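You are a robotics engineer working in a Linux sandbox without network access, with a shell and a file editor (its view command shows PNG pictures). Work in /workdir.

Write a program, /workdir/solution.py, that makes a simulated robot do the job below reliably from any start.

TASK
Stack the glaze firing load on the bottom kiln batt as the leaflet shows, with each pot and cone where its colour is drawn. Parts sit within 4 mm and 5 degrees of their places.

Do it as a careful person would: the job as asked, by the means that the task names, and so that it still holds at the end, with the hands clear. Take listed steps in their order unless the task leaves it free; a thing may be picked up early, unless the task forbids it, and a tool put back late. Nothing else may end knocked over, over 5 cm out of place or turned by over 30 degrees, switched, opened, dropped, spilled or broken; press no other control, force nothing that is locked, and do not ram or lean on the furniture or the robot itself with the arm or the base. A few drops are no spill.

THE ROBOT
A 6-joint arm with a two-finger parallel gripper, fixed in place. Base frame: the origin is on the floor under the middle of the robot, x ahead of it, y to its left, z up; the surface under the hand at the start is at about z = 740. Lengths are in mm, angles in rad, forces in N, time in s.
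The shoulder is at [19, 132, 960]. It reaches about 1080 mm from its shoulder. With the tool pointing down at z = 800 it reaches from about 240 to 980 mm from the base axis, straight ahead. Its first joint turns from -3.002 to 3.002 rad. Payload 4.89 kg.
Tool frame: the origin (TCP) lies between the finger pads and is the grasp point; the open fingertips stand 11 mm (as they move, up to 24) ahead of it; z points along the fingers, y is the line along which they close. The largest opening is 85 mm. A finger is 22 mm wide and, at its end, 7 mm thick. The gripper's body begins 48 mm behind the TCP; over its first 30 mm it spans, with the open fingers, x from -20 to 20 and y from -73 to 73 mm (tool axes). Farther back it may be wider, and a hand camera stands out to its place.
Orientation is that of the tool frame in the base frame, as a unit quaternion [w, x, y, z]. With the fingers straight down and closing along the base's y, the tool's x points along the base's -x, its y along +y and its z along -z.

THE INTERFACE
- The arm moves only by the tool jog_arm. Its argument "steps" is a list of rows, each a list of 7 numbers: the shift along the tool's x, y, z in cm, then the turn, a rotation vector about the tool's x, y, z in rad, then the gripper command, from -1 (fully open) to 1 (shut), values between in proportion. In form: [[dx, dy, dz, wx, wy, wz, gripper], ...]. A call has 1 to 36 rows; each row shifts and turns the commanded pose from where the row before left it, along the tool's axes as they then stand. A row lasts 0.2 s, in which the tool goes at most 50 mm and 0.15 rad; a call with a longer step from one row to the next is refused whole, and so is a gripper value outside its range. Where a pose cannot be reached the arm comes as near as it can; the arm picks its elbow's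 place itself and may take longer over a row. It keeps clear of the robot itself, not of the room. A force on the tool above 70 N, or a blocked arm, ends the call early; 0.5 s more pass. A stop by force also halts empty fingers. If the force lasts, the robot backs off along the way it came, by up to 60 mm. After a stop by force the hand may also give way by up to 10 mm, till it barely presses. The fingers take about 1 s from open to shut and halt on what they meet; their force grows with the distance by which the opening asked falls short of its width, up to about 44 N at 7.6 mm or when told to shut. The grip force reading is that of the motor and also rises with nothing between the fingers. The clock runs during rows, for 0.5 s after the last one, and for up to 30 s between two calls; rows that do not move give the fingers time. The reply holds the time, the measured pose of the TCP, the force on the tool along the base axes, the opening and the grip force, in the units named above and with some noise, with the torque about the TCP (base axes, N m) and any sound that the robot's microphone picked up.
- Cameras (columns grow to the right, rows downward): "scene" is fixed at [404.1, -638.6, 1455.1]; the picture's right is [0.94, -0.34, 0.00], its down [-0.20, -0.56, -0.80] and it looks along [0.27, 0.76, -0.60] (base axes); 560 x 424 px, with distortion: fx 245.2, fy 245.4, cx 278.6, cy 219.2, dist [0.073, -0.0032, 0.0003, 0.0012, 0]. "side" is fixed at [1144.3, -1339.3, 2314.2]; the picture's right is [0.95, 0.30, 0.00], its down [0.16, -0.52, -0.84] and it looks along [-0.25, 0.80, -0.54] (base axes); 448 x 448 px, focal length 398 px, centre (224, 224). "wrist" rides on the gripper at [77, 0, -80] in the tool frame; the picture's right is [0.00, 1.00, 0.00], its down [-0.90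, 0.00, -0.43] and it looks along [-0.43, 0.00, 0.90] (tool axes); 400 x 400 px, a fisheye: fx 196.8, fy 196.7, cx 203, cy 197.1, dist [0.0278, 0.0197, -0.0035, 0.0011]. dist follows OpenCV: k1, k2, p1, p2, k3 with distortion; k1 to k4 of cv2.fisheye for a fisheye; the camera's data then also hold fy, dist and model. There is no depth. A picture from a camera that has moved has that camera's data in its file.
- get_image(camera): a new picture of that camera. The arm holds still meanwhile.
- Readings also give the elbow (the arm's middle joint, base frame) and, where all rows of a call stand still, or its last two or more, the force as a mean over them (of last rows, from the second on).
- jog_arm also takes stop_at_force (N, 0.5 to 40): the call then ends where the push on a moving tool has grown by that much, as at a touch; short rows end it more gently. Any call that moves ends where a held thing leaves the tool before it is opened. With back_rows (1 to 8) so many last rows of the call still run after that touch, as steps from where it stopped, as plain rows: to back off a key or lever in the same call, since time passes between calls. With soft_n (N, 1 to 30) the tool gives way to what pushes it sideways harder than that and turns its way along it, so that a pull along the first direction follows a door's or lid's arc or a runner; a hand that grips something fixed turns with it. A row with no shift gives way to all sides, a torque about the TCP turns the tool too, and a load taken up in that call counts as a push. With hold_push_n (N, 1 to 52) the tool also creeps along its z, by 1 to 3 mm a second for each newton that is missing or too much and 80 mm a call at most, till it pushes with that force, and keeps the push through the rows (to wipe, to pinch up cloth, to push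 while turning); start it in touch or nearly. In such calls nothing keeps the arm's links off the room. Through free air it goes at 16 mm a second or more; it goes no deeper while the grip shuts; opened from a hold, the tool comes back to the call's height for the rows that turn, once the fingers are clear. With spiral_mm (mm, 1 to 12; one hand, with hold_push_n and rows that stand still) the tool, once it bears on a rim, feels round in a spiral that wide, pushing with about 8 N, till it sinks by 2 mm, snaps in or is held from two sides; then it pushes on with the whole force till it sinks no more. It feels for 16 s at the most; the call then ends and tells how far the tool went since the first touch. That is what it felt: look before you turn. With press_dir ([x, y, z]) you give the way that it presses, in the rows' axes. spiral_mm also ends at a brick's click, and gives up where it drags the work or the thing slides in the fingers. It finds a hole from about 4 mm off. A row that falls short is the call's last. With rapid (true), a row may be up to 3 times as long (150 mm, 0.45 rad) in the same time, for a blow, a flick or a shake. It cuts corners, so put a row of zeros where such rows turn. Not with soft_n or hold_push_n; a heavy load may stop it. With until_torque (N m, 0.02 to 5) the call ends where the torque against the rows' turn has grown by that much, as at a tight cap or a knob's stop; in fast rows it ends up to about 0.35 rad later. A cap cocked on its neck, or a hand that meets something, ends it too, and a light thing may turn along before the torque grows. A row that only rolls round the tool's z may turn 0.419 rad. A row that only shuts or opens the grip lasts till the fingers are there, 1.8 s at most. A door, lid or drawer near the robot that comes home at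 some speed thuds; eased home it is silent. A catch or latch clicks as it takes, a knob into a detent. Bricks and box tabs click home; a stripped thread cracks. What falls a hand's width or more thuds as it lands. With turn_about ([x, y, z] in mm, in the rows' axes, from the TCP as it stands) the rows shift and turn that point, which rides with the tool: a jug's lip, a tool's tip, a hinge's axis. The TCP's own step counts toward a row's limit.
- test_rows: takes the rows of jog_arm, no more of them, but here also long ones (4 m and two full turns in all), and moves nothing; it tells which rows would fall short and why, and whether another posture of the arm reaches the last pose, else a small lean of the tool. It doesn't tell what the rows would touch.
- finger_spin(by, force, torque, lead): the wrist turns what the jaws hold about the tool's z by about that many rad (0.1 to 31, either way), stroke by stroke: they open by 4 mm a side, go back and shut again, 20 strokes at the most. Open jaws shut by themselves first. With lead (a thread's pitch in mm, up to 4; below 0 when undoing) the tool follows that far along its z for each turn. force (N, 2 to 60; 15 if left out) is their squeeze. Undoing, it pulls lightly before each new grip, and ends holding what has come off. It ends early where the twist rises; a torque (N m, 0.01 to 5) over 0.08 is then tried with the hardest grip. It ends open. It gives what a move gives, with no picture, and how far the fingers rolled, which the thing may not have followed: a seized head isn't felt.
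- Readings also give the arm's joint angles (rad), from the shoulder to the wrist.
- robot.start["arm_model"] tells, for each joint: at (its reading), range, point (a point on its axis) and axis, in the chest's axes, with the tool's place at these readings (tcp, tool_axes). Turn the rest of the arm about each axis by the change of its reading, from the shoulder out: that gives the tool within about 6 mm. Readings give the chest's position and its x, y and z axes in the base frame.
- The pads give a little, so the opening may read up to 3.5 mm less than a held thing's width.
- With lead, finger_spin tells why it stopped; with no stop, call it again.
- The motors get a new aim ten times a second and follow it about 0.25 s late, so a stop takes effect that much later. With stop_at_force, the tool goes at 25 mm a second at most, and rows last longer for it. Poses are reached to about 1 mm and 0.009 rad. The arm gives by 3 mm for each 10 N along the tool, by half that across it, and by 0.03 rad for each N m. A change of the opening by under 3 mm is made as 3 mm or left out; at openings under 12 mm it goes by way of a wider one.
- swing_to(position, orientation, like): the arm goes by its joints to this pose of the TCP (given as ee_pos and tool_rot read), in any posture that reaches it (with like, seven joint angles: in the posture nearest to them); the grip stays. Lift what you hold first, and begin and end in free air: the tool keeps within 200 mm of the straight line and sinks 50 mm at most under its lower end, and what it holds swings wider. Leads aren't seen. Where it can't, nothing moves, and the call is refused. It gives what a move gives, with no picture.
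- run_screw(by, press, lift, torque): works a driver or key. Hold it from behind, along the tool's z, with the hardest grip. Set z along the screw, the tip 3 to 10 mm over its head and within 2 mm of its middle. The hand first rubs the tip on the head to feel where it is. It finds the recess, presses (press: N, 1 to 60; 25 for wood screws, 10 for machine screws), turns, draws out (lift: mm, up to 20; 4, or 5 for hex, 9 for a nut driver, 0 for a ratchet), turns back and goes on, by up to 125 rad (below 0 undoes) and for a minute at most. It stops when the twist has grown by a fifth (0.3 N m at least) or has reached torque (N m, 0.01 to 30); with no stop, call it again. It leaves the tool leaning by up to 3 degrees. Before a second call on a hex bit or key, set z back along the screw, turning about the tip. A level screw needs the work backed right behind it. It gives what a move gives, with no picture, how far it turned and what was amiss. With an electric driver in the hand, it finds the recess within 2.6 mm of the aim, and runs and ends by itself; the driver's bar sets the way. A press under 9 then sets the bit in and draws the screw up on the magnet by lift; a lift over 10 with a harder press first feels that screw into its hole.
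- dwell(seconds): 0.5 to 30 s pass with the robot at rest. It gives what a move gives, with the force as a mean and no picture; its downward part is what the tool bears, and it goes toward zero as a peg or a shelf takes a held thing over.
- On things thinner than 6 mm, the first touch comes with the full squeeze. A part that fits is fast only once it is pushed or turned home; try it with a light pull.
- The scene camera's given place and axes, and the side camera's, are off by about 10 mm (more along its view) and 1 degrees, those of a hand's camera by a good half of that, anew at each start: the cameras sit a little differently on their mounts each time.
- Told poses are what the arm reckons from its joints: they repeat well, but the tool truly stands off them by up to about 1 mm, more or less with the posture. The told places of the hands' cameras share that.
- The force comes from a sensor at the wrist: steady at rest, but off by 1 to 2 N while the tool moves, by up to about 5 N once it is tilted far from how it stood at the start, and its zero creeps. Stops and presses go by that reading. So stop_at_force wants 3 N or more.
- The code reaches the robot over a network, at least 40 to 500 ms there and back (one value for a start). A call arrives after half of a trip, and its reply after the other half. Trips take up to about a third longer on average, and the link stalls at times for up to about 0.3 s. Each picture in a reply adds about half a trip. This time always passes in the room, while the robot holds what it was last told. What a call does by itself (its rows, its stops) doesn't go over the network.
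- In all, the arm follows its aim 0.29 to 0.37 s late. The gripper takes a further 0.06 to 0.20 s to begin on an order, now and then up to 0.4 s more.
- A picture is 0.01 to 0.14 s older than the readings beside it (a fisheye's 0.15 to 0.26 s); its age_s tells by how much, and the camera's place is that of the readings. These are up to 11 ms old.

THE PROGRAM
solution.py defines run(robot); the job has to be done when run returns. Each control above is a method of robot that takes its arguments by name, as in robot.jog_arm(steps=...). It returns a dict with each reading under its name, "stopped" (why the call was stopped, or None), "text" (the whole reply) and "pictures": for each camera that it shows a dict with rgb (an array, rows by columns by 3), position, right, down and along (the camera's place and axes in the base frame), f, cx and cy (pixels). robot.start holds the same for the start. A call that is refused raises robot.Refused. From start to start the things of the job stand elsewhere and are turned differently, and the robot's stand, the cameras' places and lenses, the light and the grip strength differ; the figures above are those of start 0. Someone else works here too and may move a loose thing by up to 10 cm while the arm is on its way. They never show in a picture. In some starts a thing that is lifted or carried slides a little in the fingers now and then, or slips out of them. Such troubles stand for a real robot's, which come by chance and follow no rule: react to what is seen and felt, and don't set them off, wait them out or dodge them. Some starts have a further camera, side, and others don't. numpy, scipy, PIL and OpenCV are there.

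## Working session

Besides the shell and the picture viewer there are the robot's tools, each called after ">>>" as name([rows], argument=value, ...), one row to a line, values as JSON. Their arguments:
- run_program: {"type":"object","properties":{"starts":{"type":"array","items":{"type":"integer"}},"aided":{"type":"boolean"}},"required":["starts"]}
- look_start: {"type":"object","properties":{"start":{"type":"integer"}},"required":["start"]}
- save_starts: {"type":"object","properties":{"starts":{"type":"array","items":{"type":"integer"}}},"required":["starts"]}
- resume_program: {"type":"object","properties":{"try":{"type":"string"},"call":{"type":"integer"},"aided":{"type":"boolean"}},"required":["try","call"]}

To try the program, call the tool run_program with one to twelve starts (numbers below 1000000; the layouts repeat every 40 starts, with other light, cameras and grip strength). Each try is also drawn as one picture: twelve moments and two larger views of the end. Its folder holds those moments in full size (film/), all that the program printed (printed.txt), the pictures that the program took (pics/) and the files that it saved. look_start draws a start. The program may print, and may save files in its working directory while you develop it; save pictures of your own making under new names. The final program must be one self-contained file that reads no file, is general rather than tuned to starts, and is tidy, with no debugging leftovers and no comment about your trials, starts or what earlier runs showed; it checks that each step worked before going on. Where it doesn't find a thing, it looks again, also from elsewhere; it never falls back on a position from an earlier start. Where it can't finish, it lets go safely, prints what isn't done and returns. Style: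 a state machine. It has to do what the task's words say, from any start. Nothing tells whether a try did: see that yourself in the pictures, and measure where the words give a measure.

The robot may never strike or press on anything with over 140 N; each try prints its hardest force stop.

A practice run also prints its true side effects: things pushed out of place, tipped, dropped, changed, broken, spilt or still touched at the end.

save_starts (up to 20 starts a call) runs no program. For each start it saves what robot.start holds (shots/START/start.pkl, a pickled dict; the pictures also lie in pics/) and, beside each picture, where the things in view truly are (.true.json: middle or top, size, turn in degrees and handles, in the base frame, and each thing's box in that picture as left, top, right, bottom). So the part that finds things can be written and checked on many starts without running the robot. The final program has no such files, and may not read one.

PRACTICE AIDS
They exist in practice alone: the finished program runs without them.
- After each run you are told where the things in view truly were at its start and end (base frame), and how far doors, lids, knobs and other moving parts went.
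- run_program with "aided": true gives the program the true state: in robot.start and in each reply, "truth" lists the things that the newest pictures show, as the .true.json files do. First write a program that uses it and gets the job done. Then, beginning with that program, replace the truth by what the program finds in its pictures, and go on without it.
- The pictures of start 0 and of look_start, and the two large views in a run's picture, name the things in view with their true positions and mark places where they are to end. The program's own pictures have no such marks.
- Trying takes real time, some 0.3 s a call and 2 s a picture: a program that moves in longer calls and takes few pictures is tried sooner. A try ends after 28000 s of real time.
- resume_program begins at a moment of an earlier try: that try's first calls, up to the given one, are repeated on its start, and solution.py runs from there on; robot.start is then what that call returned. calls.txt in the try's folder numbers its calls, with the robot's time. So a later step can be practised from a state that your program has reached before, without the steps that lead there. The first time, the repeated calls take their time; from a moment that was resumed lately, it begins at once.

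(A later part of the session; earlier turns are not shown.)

```bash
cd /workdir; export OMP_NUM_THREADS=1 OPENBLAS_NUM_THREADS=1; md5sum solution.py; ls runs/030_start3004 runs/030_start3004/film; cat > end030.txt <<'E'
3000 : bottom kiln batt middle [774.0, 35.0, 750.0], turned 95.0 degrees; kiln prop middle [824.0, 128.0, 788.0], turned 174.0 degrees; round setter middle [737.0, 93.0, 757.0], turned 120.0 degrees; kiln prop middle [840.0, -47.0, 788.0], turned 106.0 degrees; round setter middle [747.0, -27.0, 757.0], turned 27.0 degrees; kiln prop middle [716.0, 31.0, 788.0], turned -155.0 degrees; round setter middle [810.0, 39.0, 757.0], turned 86.0 degrees; blue thumb pot middle [747.0, -26.0, 779.0], turned 9.0 degrees; yellow thumb pot middle [810.0, 40.0, 779.0], turned 14.0 degrees; teal thumb pot middle [738.0, 94.0, 779.0], turned 121.0 degrees; pink thumb pot middle [745.0, -32.0, 848.0], turned -68.0 degrees; green thumb pot middle [733.0, 99.0, 848.0], turned -67.0 degrees; perforated shelf middle [774.0, 36.0, 822.0], turned 95.0 degrees; cone holder middle [823.0, 39.0, 834.0], turned 95.0 degrees; red firing cone middle [825.0, 6.0, 860.0], turned -145.0 degrees; white firing cone middle [825.0, 40.0, 860.0], turned 95.0 degrees
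3001 : bottom kiln batt middle [750.0, 172.0, 750.0], turned 7.0 degrees; kiln prop middle [742.0, 229.0, 788.0], turned 136.0 degrees; round setter middle [686.0, 196.0, 757.0], turned 119.0 degrees; kiln prop middle [843.0, 124.0, 788.0], turned -72.0 degrees; round setter middle [805.0, 210.0, 757.0], turned -118.0 degrees; kiln prop middle [669.0, 104.0, 788.0], turned 105.0 degrees; round setter middle [753.0, 136.0, 757.0], turned -80.0 degrees; blue thumb pot middle [686.0, 197.0, 779.0], turned -170.0 degrees; yellow thumb pot middle [753.0, 135.0, 779.0], turned 21.0 degrees; teal thumb pot middle [805.0, 210.0, 779.0], turned 30.0 degrees; pink thumb pot middle [681.0, 199.0, 848.0], turned 109.0 degrees; green thumb pot middle [810.0, 215.0, 848.0], turned -163.0 degrees; perforated shelf middle [749.0, 172.0, 822.0], turned 7.0 degrees; cone holder middle [754.0, 124.0, 834.0], turned 7.0 degrees; red firing cone middle [720.0, 121.0, 860.0], turned 128.0 degrees; white firing cone middle [756.0, 125.0, 860.0], turned 127.0 degrees
3002 : bottom kiln batt middle [769.0, 199.0, 750.0], turned -76.0 degrees; kiln prop middle [826.0, 212.0, 788.0], turned -7.0 degrees; round setter middle [787.0, 263.0, 757.0], turned 117.0 degrees; kiln prop middle [692.0, 270.0, 788.0], turned 83.0 degrees; round setter middle [734.0, 189.0, 757.0], turned 123.0 degrees; kiln prop middle [733.0, 99.0, 788.0], turned 96.0 degrees; round setter middle [815.0, 147.0, 757.0], turned -44.0 degrees; blue thumb pot middle [787.0, 264.0, 779.0], turned 108.0 degrees; yellow thumb pot middle [735.0, 189.0, 779.0], turned 72.0 degrees; teal thumb pot middle [814.0, 148.0, 779.0], turned -159.0 degrees; pink thumb pot middle [788.0, 270.0, 848.0], turned -51.0 degrees; green thumb pot middle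 [819.0, 142.0, 848.0], turned -89.0 degrees; perforated shelf middle [769.0, 198.0, 822.0], turned -76.0 degrees; cone holder middle [722.0, 186.0, 834.0], turned -76.0 degrees; red firing cone middle [712.0, 221.0, 860.0], turned -76.0 degrees; white firing cone middle [724.0, 184.0, 860.0], turned 42.0 degrees
3003 : bottom kiln batt middle [765.0, 110.0, 750.0], turned 93.0 degrees; kiln prop middle [818.0, 202.0, 788.0], turned -82.0 degrees; round setter middle [730.0, 169.0, 757.0], turned 69.0 degrees; kiln prop middle [827.0, 26.0, 788.0], turned 113.0 degrees; round setter middle [801.0, 112.0, 757.0], turned 166.0 degrees; kiln prop middle [707.0, 107.0, 788.0], turned -92.0 degrees; round setter middle [736.0, 50.0, 757.0], turned 80.0 degrees; blue thumb pot middle [737.0, 50.0, 779.0], turned 74.0 degrees; yellow thumb pot middle [802.0, 114.0, 779.0], turned 78.0 degrees; teal thumb pot middle [730.0, 169.0, 779.0], turned -1.0 degrees; pink thumb pot middle [733.0, 44.0, 848.0], turned 111.0 degrees; green thumb pot middle [725.0, 175.0, 848.0], turned 152.0 degrees; perforated shelf middle [764.0, 111.0, 822.0], turned 93.0 degrees; cone holder middle [812.0, 113.0, 834.0], turned -87.0 degrees; red firing cone middle [812.0, 79.0, 860.0], turned -146.0 degrees; white firing cone middle [814.0, 114.0, 860.0], turned 93.0 degrees
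3004 : bottom kiln batt middle [800.0, 50.0, 750.0], turned 90.0 degrees; kiln prop middle [859.0, 138.0, 788.0], turned 150.0 degrees; round setter middle [768.0, 109.0, 757.0], turned 146.0 degrees; kiln prop middle [858.0, -39.0, 788.0], turned -154.0 degrees; round setter middle [836.0, 49.0, 757.0], turned -123.0 degrees; kiln prop middle [743.0, 50.0, 788.0], turned 106.0 degrees; round setter middle [770.0, -9.0, 757.0], turned -171.0 degrees; blue thumb pot middle [768.0, -11.0, 779.0], turned 107.0 degrees; yellow thumb pot middle [837.0, 49.0, 779.0], turned 99.0 degrees; teal thumb pot middle [769.0, 109.0, 779.0], turned -128.0 degrees; pink thumb pot middle [764.0, -15.0, 848.0], turned -16.0 degrees; green thumb pot middle [765.0, 117.0, 848.0], turned 25.0 degrees; perforated shelf middle [801.0, 51.0, 822.0], turned 89.0 degrees; cone holder middle [847.0, 51.0, 834.0], turned -90.0 degrees; red firing cone middle [846.0, 18.0, 860.0], turned -151.0 degrees; white firing cone middle [849.0, 51.0, 860.0], turned 90.0 degrees
3005 : bottom kiln batt middle [860.0, 144.0, 750.0], turned 171.0 degrees; kiln prop middle [782.0, 216.0, 788.0], turned -123.0 degrees; round setter middle [914.0, 103.0, 757.0], turned -57.0 degrees; kiln prop middle [956.0, 187.0, 788.0], turned 84.0 degrees; round setter middle [866.0, 179.0, 757.0], turned -30.0 degrees; kiln prop middle [851.0, 87.0, 788.0], turned -148.0 degrees; round setter middle [796.0, 122.0, 757.0], turned -6.0 degrees; blue thumb pot middle [914.0, 102.0, 779.0], turned 108.0 degrees; yellow thumb pot middle [866.0, 179.0, 779.0], turned 122.0 degrees; teal thumb pot middle [796.0, 121.0, 779.0], turned 116.0 degrees; pink thumb pot middle [919.0, 97.0, 848.0], turned 110.0 degrees; green thumb pot middle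 [790.0, 118.0, 848.0], turned -56.0 degrees; perforated shelf middle [860.0, 144.0, 822.0], turned 171.0 degrees; cone holder middle [867.0, 191.0, 834.0], turned 171.0 degrees; red firing cone middle [903.0, 184.0, 860.0], turned 52.0 degrees; white firing cone middle [869.0, 189.0, 860.0], turned 51.0 degrees
3006 : bottom kiln batt middle [817.0, 83.0, 750.0], turned 168.0 degrees; kiln prop middle [915.0, 122.0, 788.0], turned -8.0 degrees; round setter middle [824.0, 118.0, 757.0], turned 147.0 degrees; kiln prop middle [743.0, 158.0, 788.0], turned -163.0 degrees; round setter middle [752.0, 64.0, 757.0], turned -107.0 degrees; kiln prop middle [805.0, 27.0, 788.0], turned 177.0 degrees; round setter middle [869.0, 40.0, 757.0], turned 101.0 degrees; blue thumb pot middle [868.0, 40.0, 779.0], turned -88.0 degrees; yellow thumb pot middle [825.0, 119.0, 779.0], turned -35.0 degrees; teal thumb pot middle [752.0, 64.0, 779.0], turned 117.0 degrees; pink thumb pot middle [874.0, 35.0, 848.0], turned -51.0 degrees; green thumb pot middle [746.0, 63.0, 848.0], turned 106.0 degrees; perforated shelf middle [817.0, 84.0, 822.0], turned 168.0 degrees; cone holder middle [826.0, 130.0, 834.0], turned -12.0 degrees; red firing cone middle [862.0, 121.0, 860.0], turned 49.0 degrees; white firing cone middle [828.0, 129.0, 860.0], turned 48.0 degrees
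3007 : bottom kiln batt middle [837.0, -2.0, 750.0], turned -6.0 degrees; kiln prop middle [843.0, 55.0, 788.0], turned -31.0 degrees; kiln prop middle [919.0, -69.0, 788.0], turned -80.0 degrees; round setter middle [900.0, 22.0, 757.0], turned 111.0 degrees; kiln prop middle [744.0, -51.0, 788.0], turned 35.0 degrees; round setter middle [833.0, -39.0, 757.0], turned 31.0 degrees; yellow thumb pot middle [834.0, -40.0, 779.0], turned -59.0 degrees; teal thumb pot middle [901.0, 22.0, 779.0], turned 118.0 degrees; pink thumb pot middle [775.0, 40.0, 848.0], turned 3.0 degrees; green thumb pot middle [906.0, 27.0, 848.0], turned 169.0 degrees; perforated shelf middle [837.0, -2.0, 822.0], turned -6.0 degrees; cone holder middle [833.0, -51.0, 834.0], turned 173.0 degrees; red firing cone middle [799.0, -46.0, 860.0], turned 113.0 degrees; white firing cone middle [834.0, -50.0, 860.0], turned 114.0 degrees; grey firing cone middle [870.0, -54.0, 860.0], turned 114.0 degrees; ware board middle [790.0, -280.0, 744.0], turned 90.0 degrees
E
python t_end.py end030.txt
mkdir -p v; cat > lastpics.py <<'E'
"""The last six wrist pictures (final inspection) of runs, one row each."""
import sys,glob,cv2,numpy as np
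rows=[]
for r in sys.argv[1:]:
    fs=sorted(glob.glob(r+'/pics/*_wrist.png'))[-6:]; fs=[fs[0],fs[2],fs[3],fs[5]]
    ims=[cv2.resize(cv2.imread(f)[60:320,70:330],(390,390),interpolation=cv2.INTER_CUBIC) for f in fs]
    cv2.putText(ims[0],r[-4:],(5,25),0,0.9,(0,0,255),2); rows.append(np.hstack(ims))
cv2.imwrite('v/a.png',np.vstack(rows))
E
python lastpics.py runs/030_start300[0-3]; cp v/a.png v/b.png; python lastpics.py runs/030_start300[4-7]
```

```text
0d934b7ad83501d726ab2de6fa316567  solution.py
runs/030_start3004:
calls.txt
film
film.png
pics
printed.txt
solution.py

runs/030_start3004/film:
00_0s.png
01_30s.png
02_72s.png
03_107s.png
04_170s.png
05_212s.png
06_279s.png
07_348s.png
08_436s.png
09_538s.png
10_702s.png
11_860s.png
3000 15 worst (2.3, 'teal') dz 0 turn (0, 'yellow') tilt 0
3001 15 worst (1.9, 'yellow') dz 0 turn (1, 'red') tilt 0
3002 15 worst (2.4, 'setter') dz 0 turn (2, 'white') tilt 0
3003 15 worst (2.4, 'yellow') dz 0 turn (1, 'red') tilt 0
3004 15 worst (2.2, 'setter') dz 0 turn (1, 'shelf') tilt 0
3005 15 worst (1.9, 'red') dz 0 turn (1, 'red') tilt 0
3006 15 worst (1.9, 'red') dz 0 turn (1, 'red') tilt 0
3007 14 worst (2.3, 'yellow') dz 0 turn (1, 'red') tilt 0
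```

View /workdir/v/b.png

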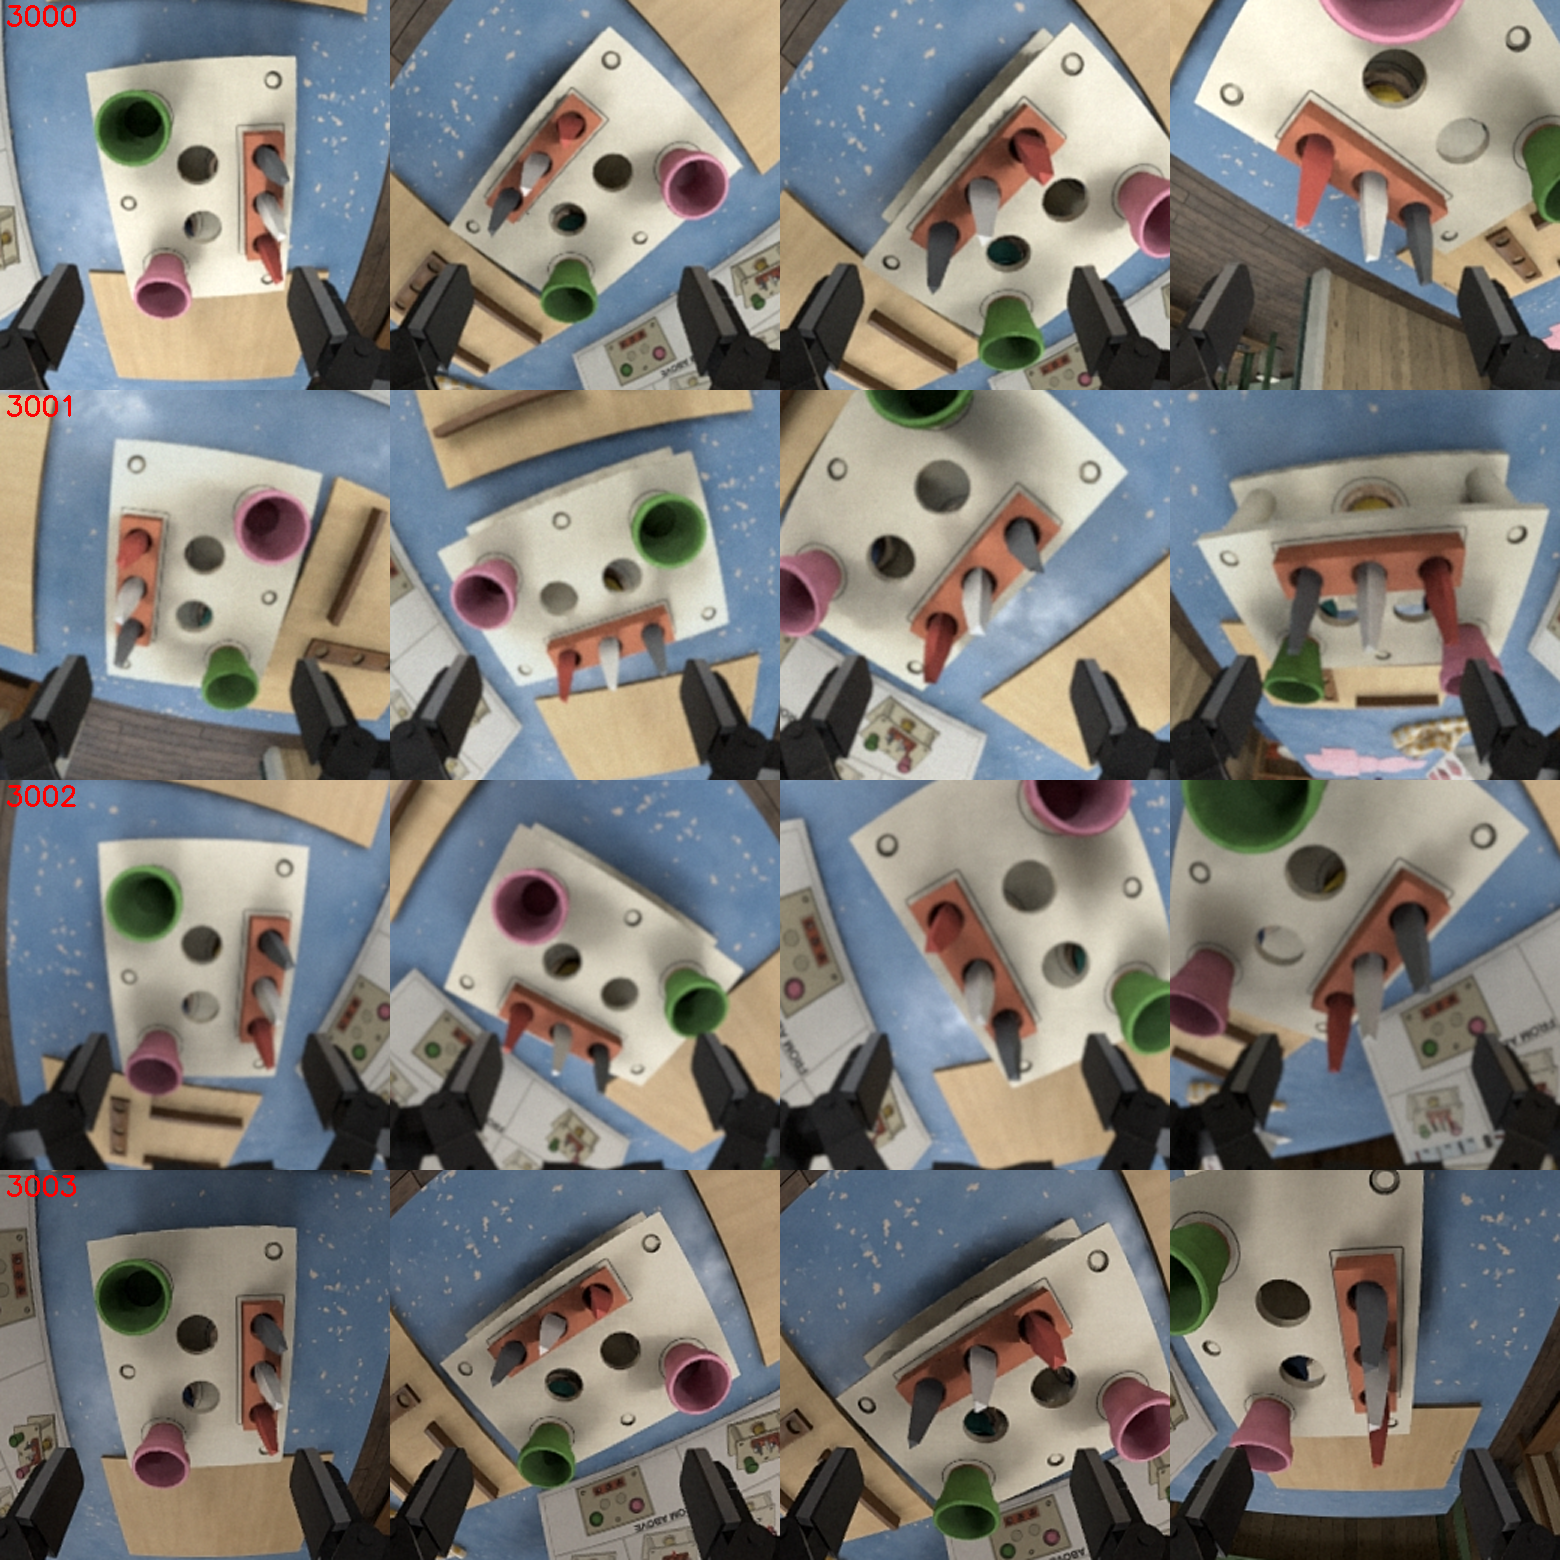

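View /workdir/v/a.png

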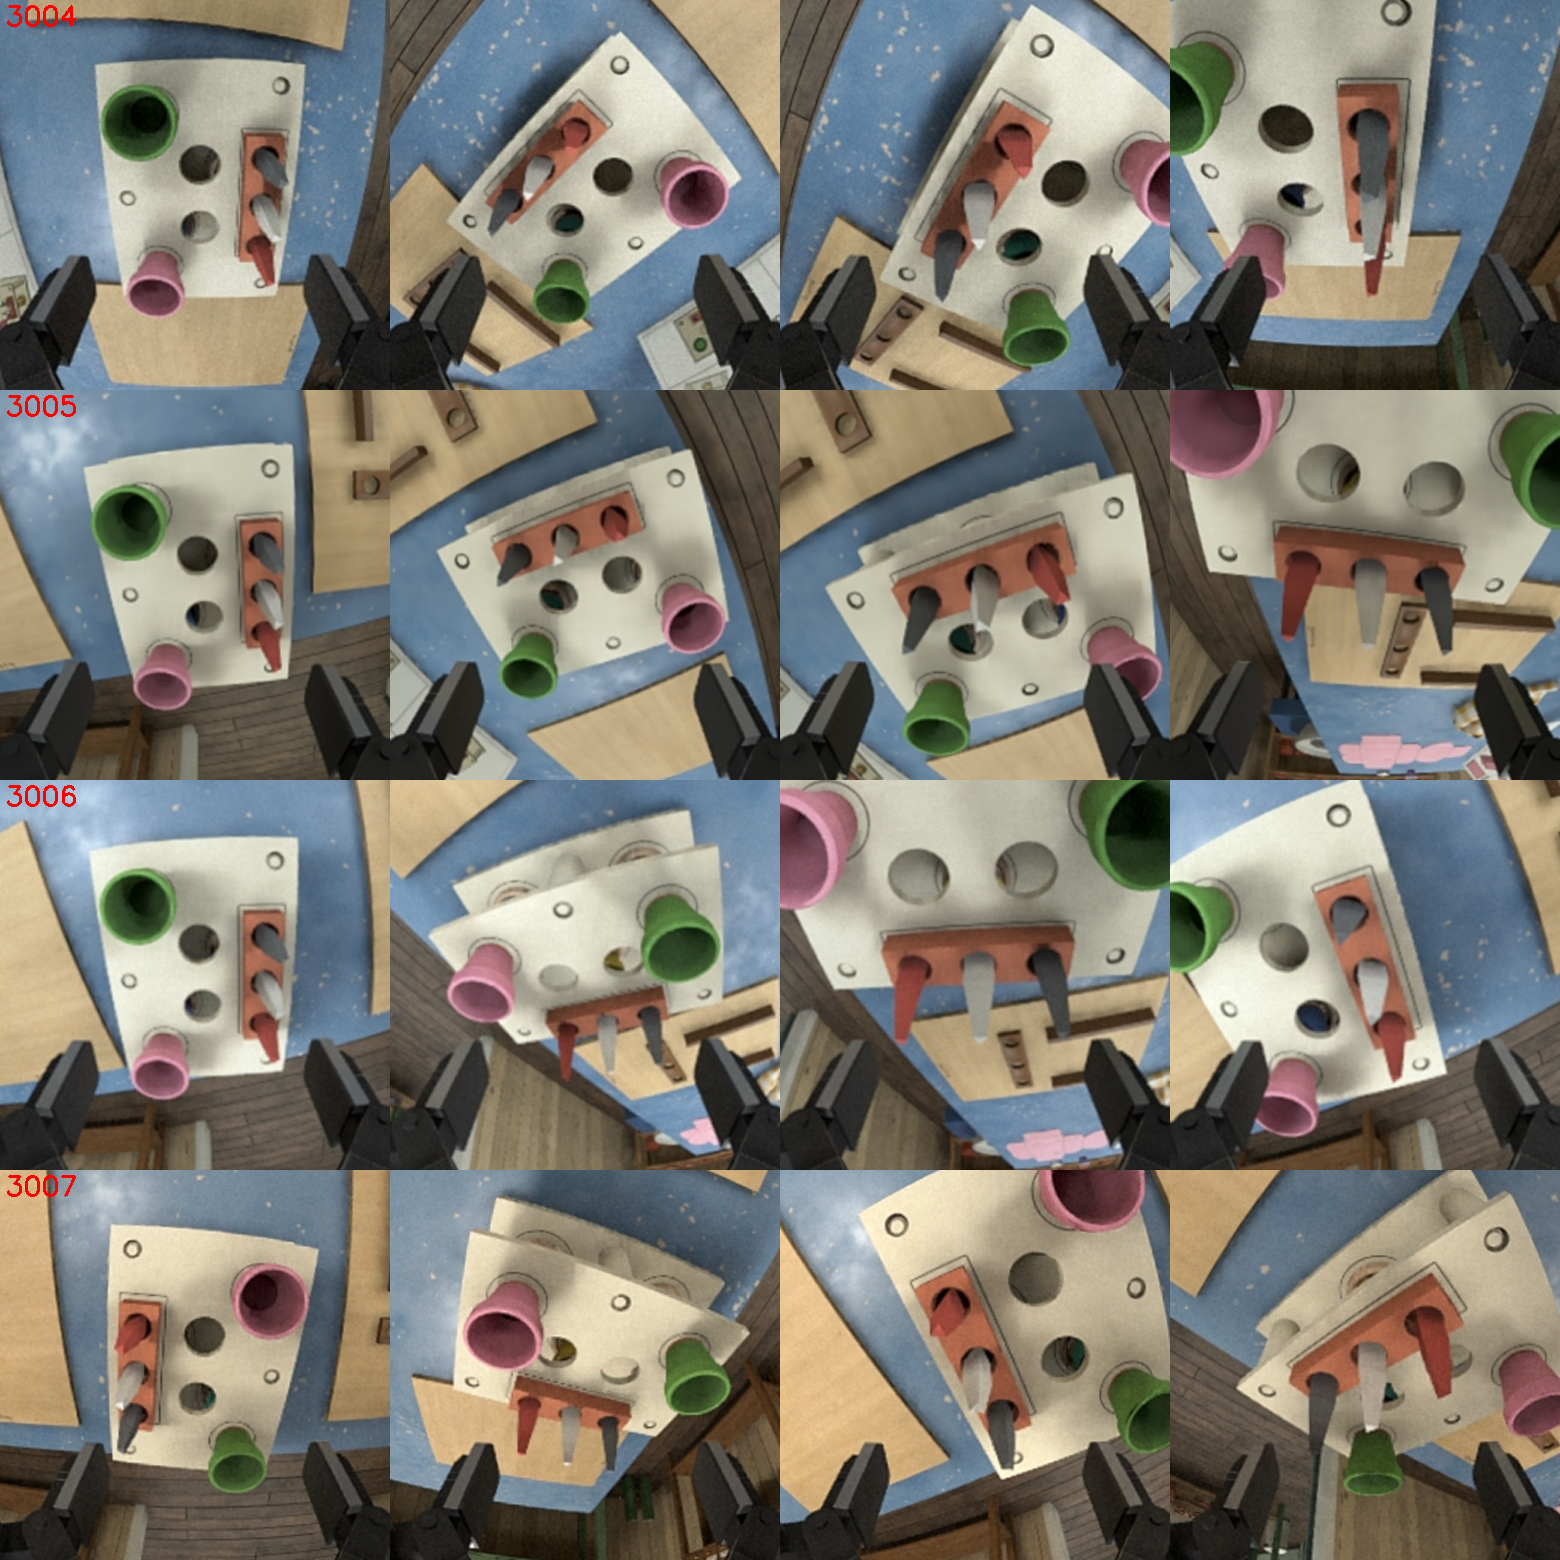

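```bash
cd /workdir; grep -n -i "left\|stopp" runs/030_start3004/calls.txt | head; head -5 runs/030_start3004/calls.txt; ls runs/030_start3007/pics | grep png | tr '\n' ' '; echo; ls runs/030_start3004/pics | grep png | tr '\n' ' '; cat pics.py
```

```text
1 1.8 s jog_arm
2 6.9 s jog_arm
3 7.1 s get_image
4 11.1 s jog_arm
5 11.2 s get_image
000_scene.png 000_wrist.png 004_wrist.png 006_wrist.png 009_wrist.png 012_wrist.png 014_wrist.png 017_wrist.png 020_wrist.png 023_wrist.png 025_wrist.png 028_wrist.png 030_wrist.png 034_wrist.png 037_wrist.png 039_wrist.png 042_wrist.png 044_wrist.png 047_wrist.png 049_wrist.png 052_wrist.png 054_wrist.png 057_wrist.png 059_wrist.png 062_wrist.png 070_wrist.png 075_wrist.png 078_wrist.png 086_wrist.png 091_wrist.png 094_wrist.png 102_wrist.png 107_wrist.png 109_wrist.png 117_wrist.png 122_wrist.png 124_wrist.png 132_wrist.png 137_wrist.png 139_wrist.png 147_wrist.png 151_wrist.png 154_wrist.png 161_wrist.png 163_wrist.png 171_wrist.png 173_wrist.png 181_wrist.png 183_wrist.png 190_wrist.png 192_wrist.png 200_wrist.png 202_wrist.png 204_wrist.png 212_wrist.png 214_wrist.png 216_wrist.png 218_wrist.png 221_wrist.png 228_wrist.png 230_wrist.png 235_wrist.png 237_wrist.png 244_wrist.png 249_wrist.png 251_wrist.png 258_wrist.png 263_wrist.png 265_wrist.png 272_wrist.png 277_wrist.png 279_wrist.png 286_wrist.png 288_wrist.png 293_wrist.png 295_wrist.png 302_wrist.png 304_wrist.png 312_wrist.png 319_wrist.png 321_wrist.png 329_wrist.png 331_wrist.png 338_wrist.png 340_wrist.png 342_wrist.png 344_wrist.png 347_wrist.png 349_wrist.png 351_wrist.png 353_wrist.png 362_wrist.png 364_wrist.png 367_wrist.png 369_wrist.png 371_wrist.png 373_wrist.png 375_wrist.png 
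000_scene.png 000_side.png 000_wrist.png 004_wrist.png 006_wrist.png 009_wrist.png 012_wrist.png 014_wrist.png 017_wrist.png 020_wrist.png 023_wrist.png 025_wrist.png 028_wrist.png 030_wrist.png 033_wrist.png 035_wrist.png 038_wrist.png 040_wrist.png 043_wrist.png 045_wrist.png 048_wrist.png 050_wrist.png 053_wrist.png 055_wrist.png 058_wrist.png 061_wrist.png 069_wrist.png 074_wrist.png 077_wrist.png 085_wrist.png 090_wrist.png 093_wrist.png 101_wrist.png 106_wrist.png 108_wrist.png 117_wrist.png 120_wrist.png 128_wrist.png 132_wrist.png 135_wrist.png 146_wrist.png 148_wrist.png 151_wrist.png 153_wrist.png 161_wrist.png 165_wrist.png 168_wrist.png 175_wrist.png 180_wrist.png 182_wrist.png 192_wrist.png 194_wrist.png 202_wrist.png 204_wrist.png 210_wrist.png 213_wrist.png 220_wrist.png 222_wrist.png 227_wrist.png 229_wrist.png 237_wrist.png 239_wrist.png 246_wrist.png 249_wrist.png 251_wrist.png 253_wrist.png 255_wrist.png 263_wrist.png 265_wrist.png 269_wrist.png 271_wrist.png 279_wrist.png 283_wrist.png 286_wrist.png 293_wrist.png 297_wrist.png 299_wrist.png 307_wrist.png 311_wrist.png 313_wrist.png 321_wrist.png 325_wrist.png 327_wrist.png 335_wrist.png 337_wrist.png 344_wrist.png 346_wrist.png 354_wrist.png 356_wrist.png 363_wrist.png 365_wrist.png 370_wrist.png 372_wrist.png 380_wrist.png 382_wrist.png 388_wrist.png 390_wrist.png 392_wrist.png 394_wrist.png 396_wrist.png 398_wrist.png 400_wrist.png import sys,cv2,numpy as np,glob,os
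r='/workdir/runs/'+sys.argv[1]; a,b=int(sys.argv[2]),int(sys.argv[3]); n=int(sys.argv[4]) if len(sys.argv)>4 else 5
ims=[]
for f in sorted(glob.glob(r+'/pics/*_wrist.png')):
    k=int(os.path.basename(f)[:3])
    if a<=k<=b:
        im=cv2.imread(f); cv2.putText(im,str(k),(5,20),0,.7,(255,255,0),2); ims.append(im)
while len(ims)%n: ims.append(ims[0]*0)
cv2.imwrite('v/a.png',np.vstack([np.hstack(ims[i:i+n]) for i in range(0,len(ims),n)]))
```

```bash
cd /workdir; python pics.py 030_start3007 214 221 4; cp v/a.png v/b.png; python pics.py 030_start3004 135 168 4
```

```text
(no output)
```

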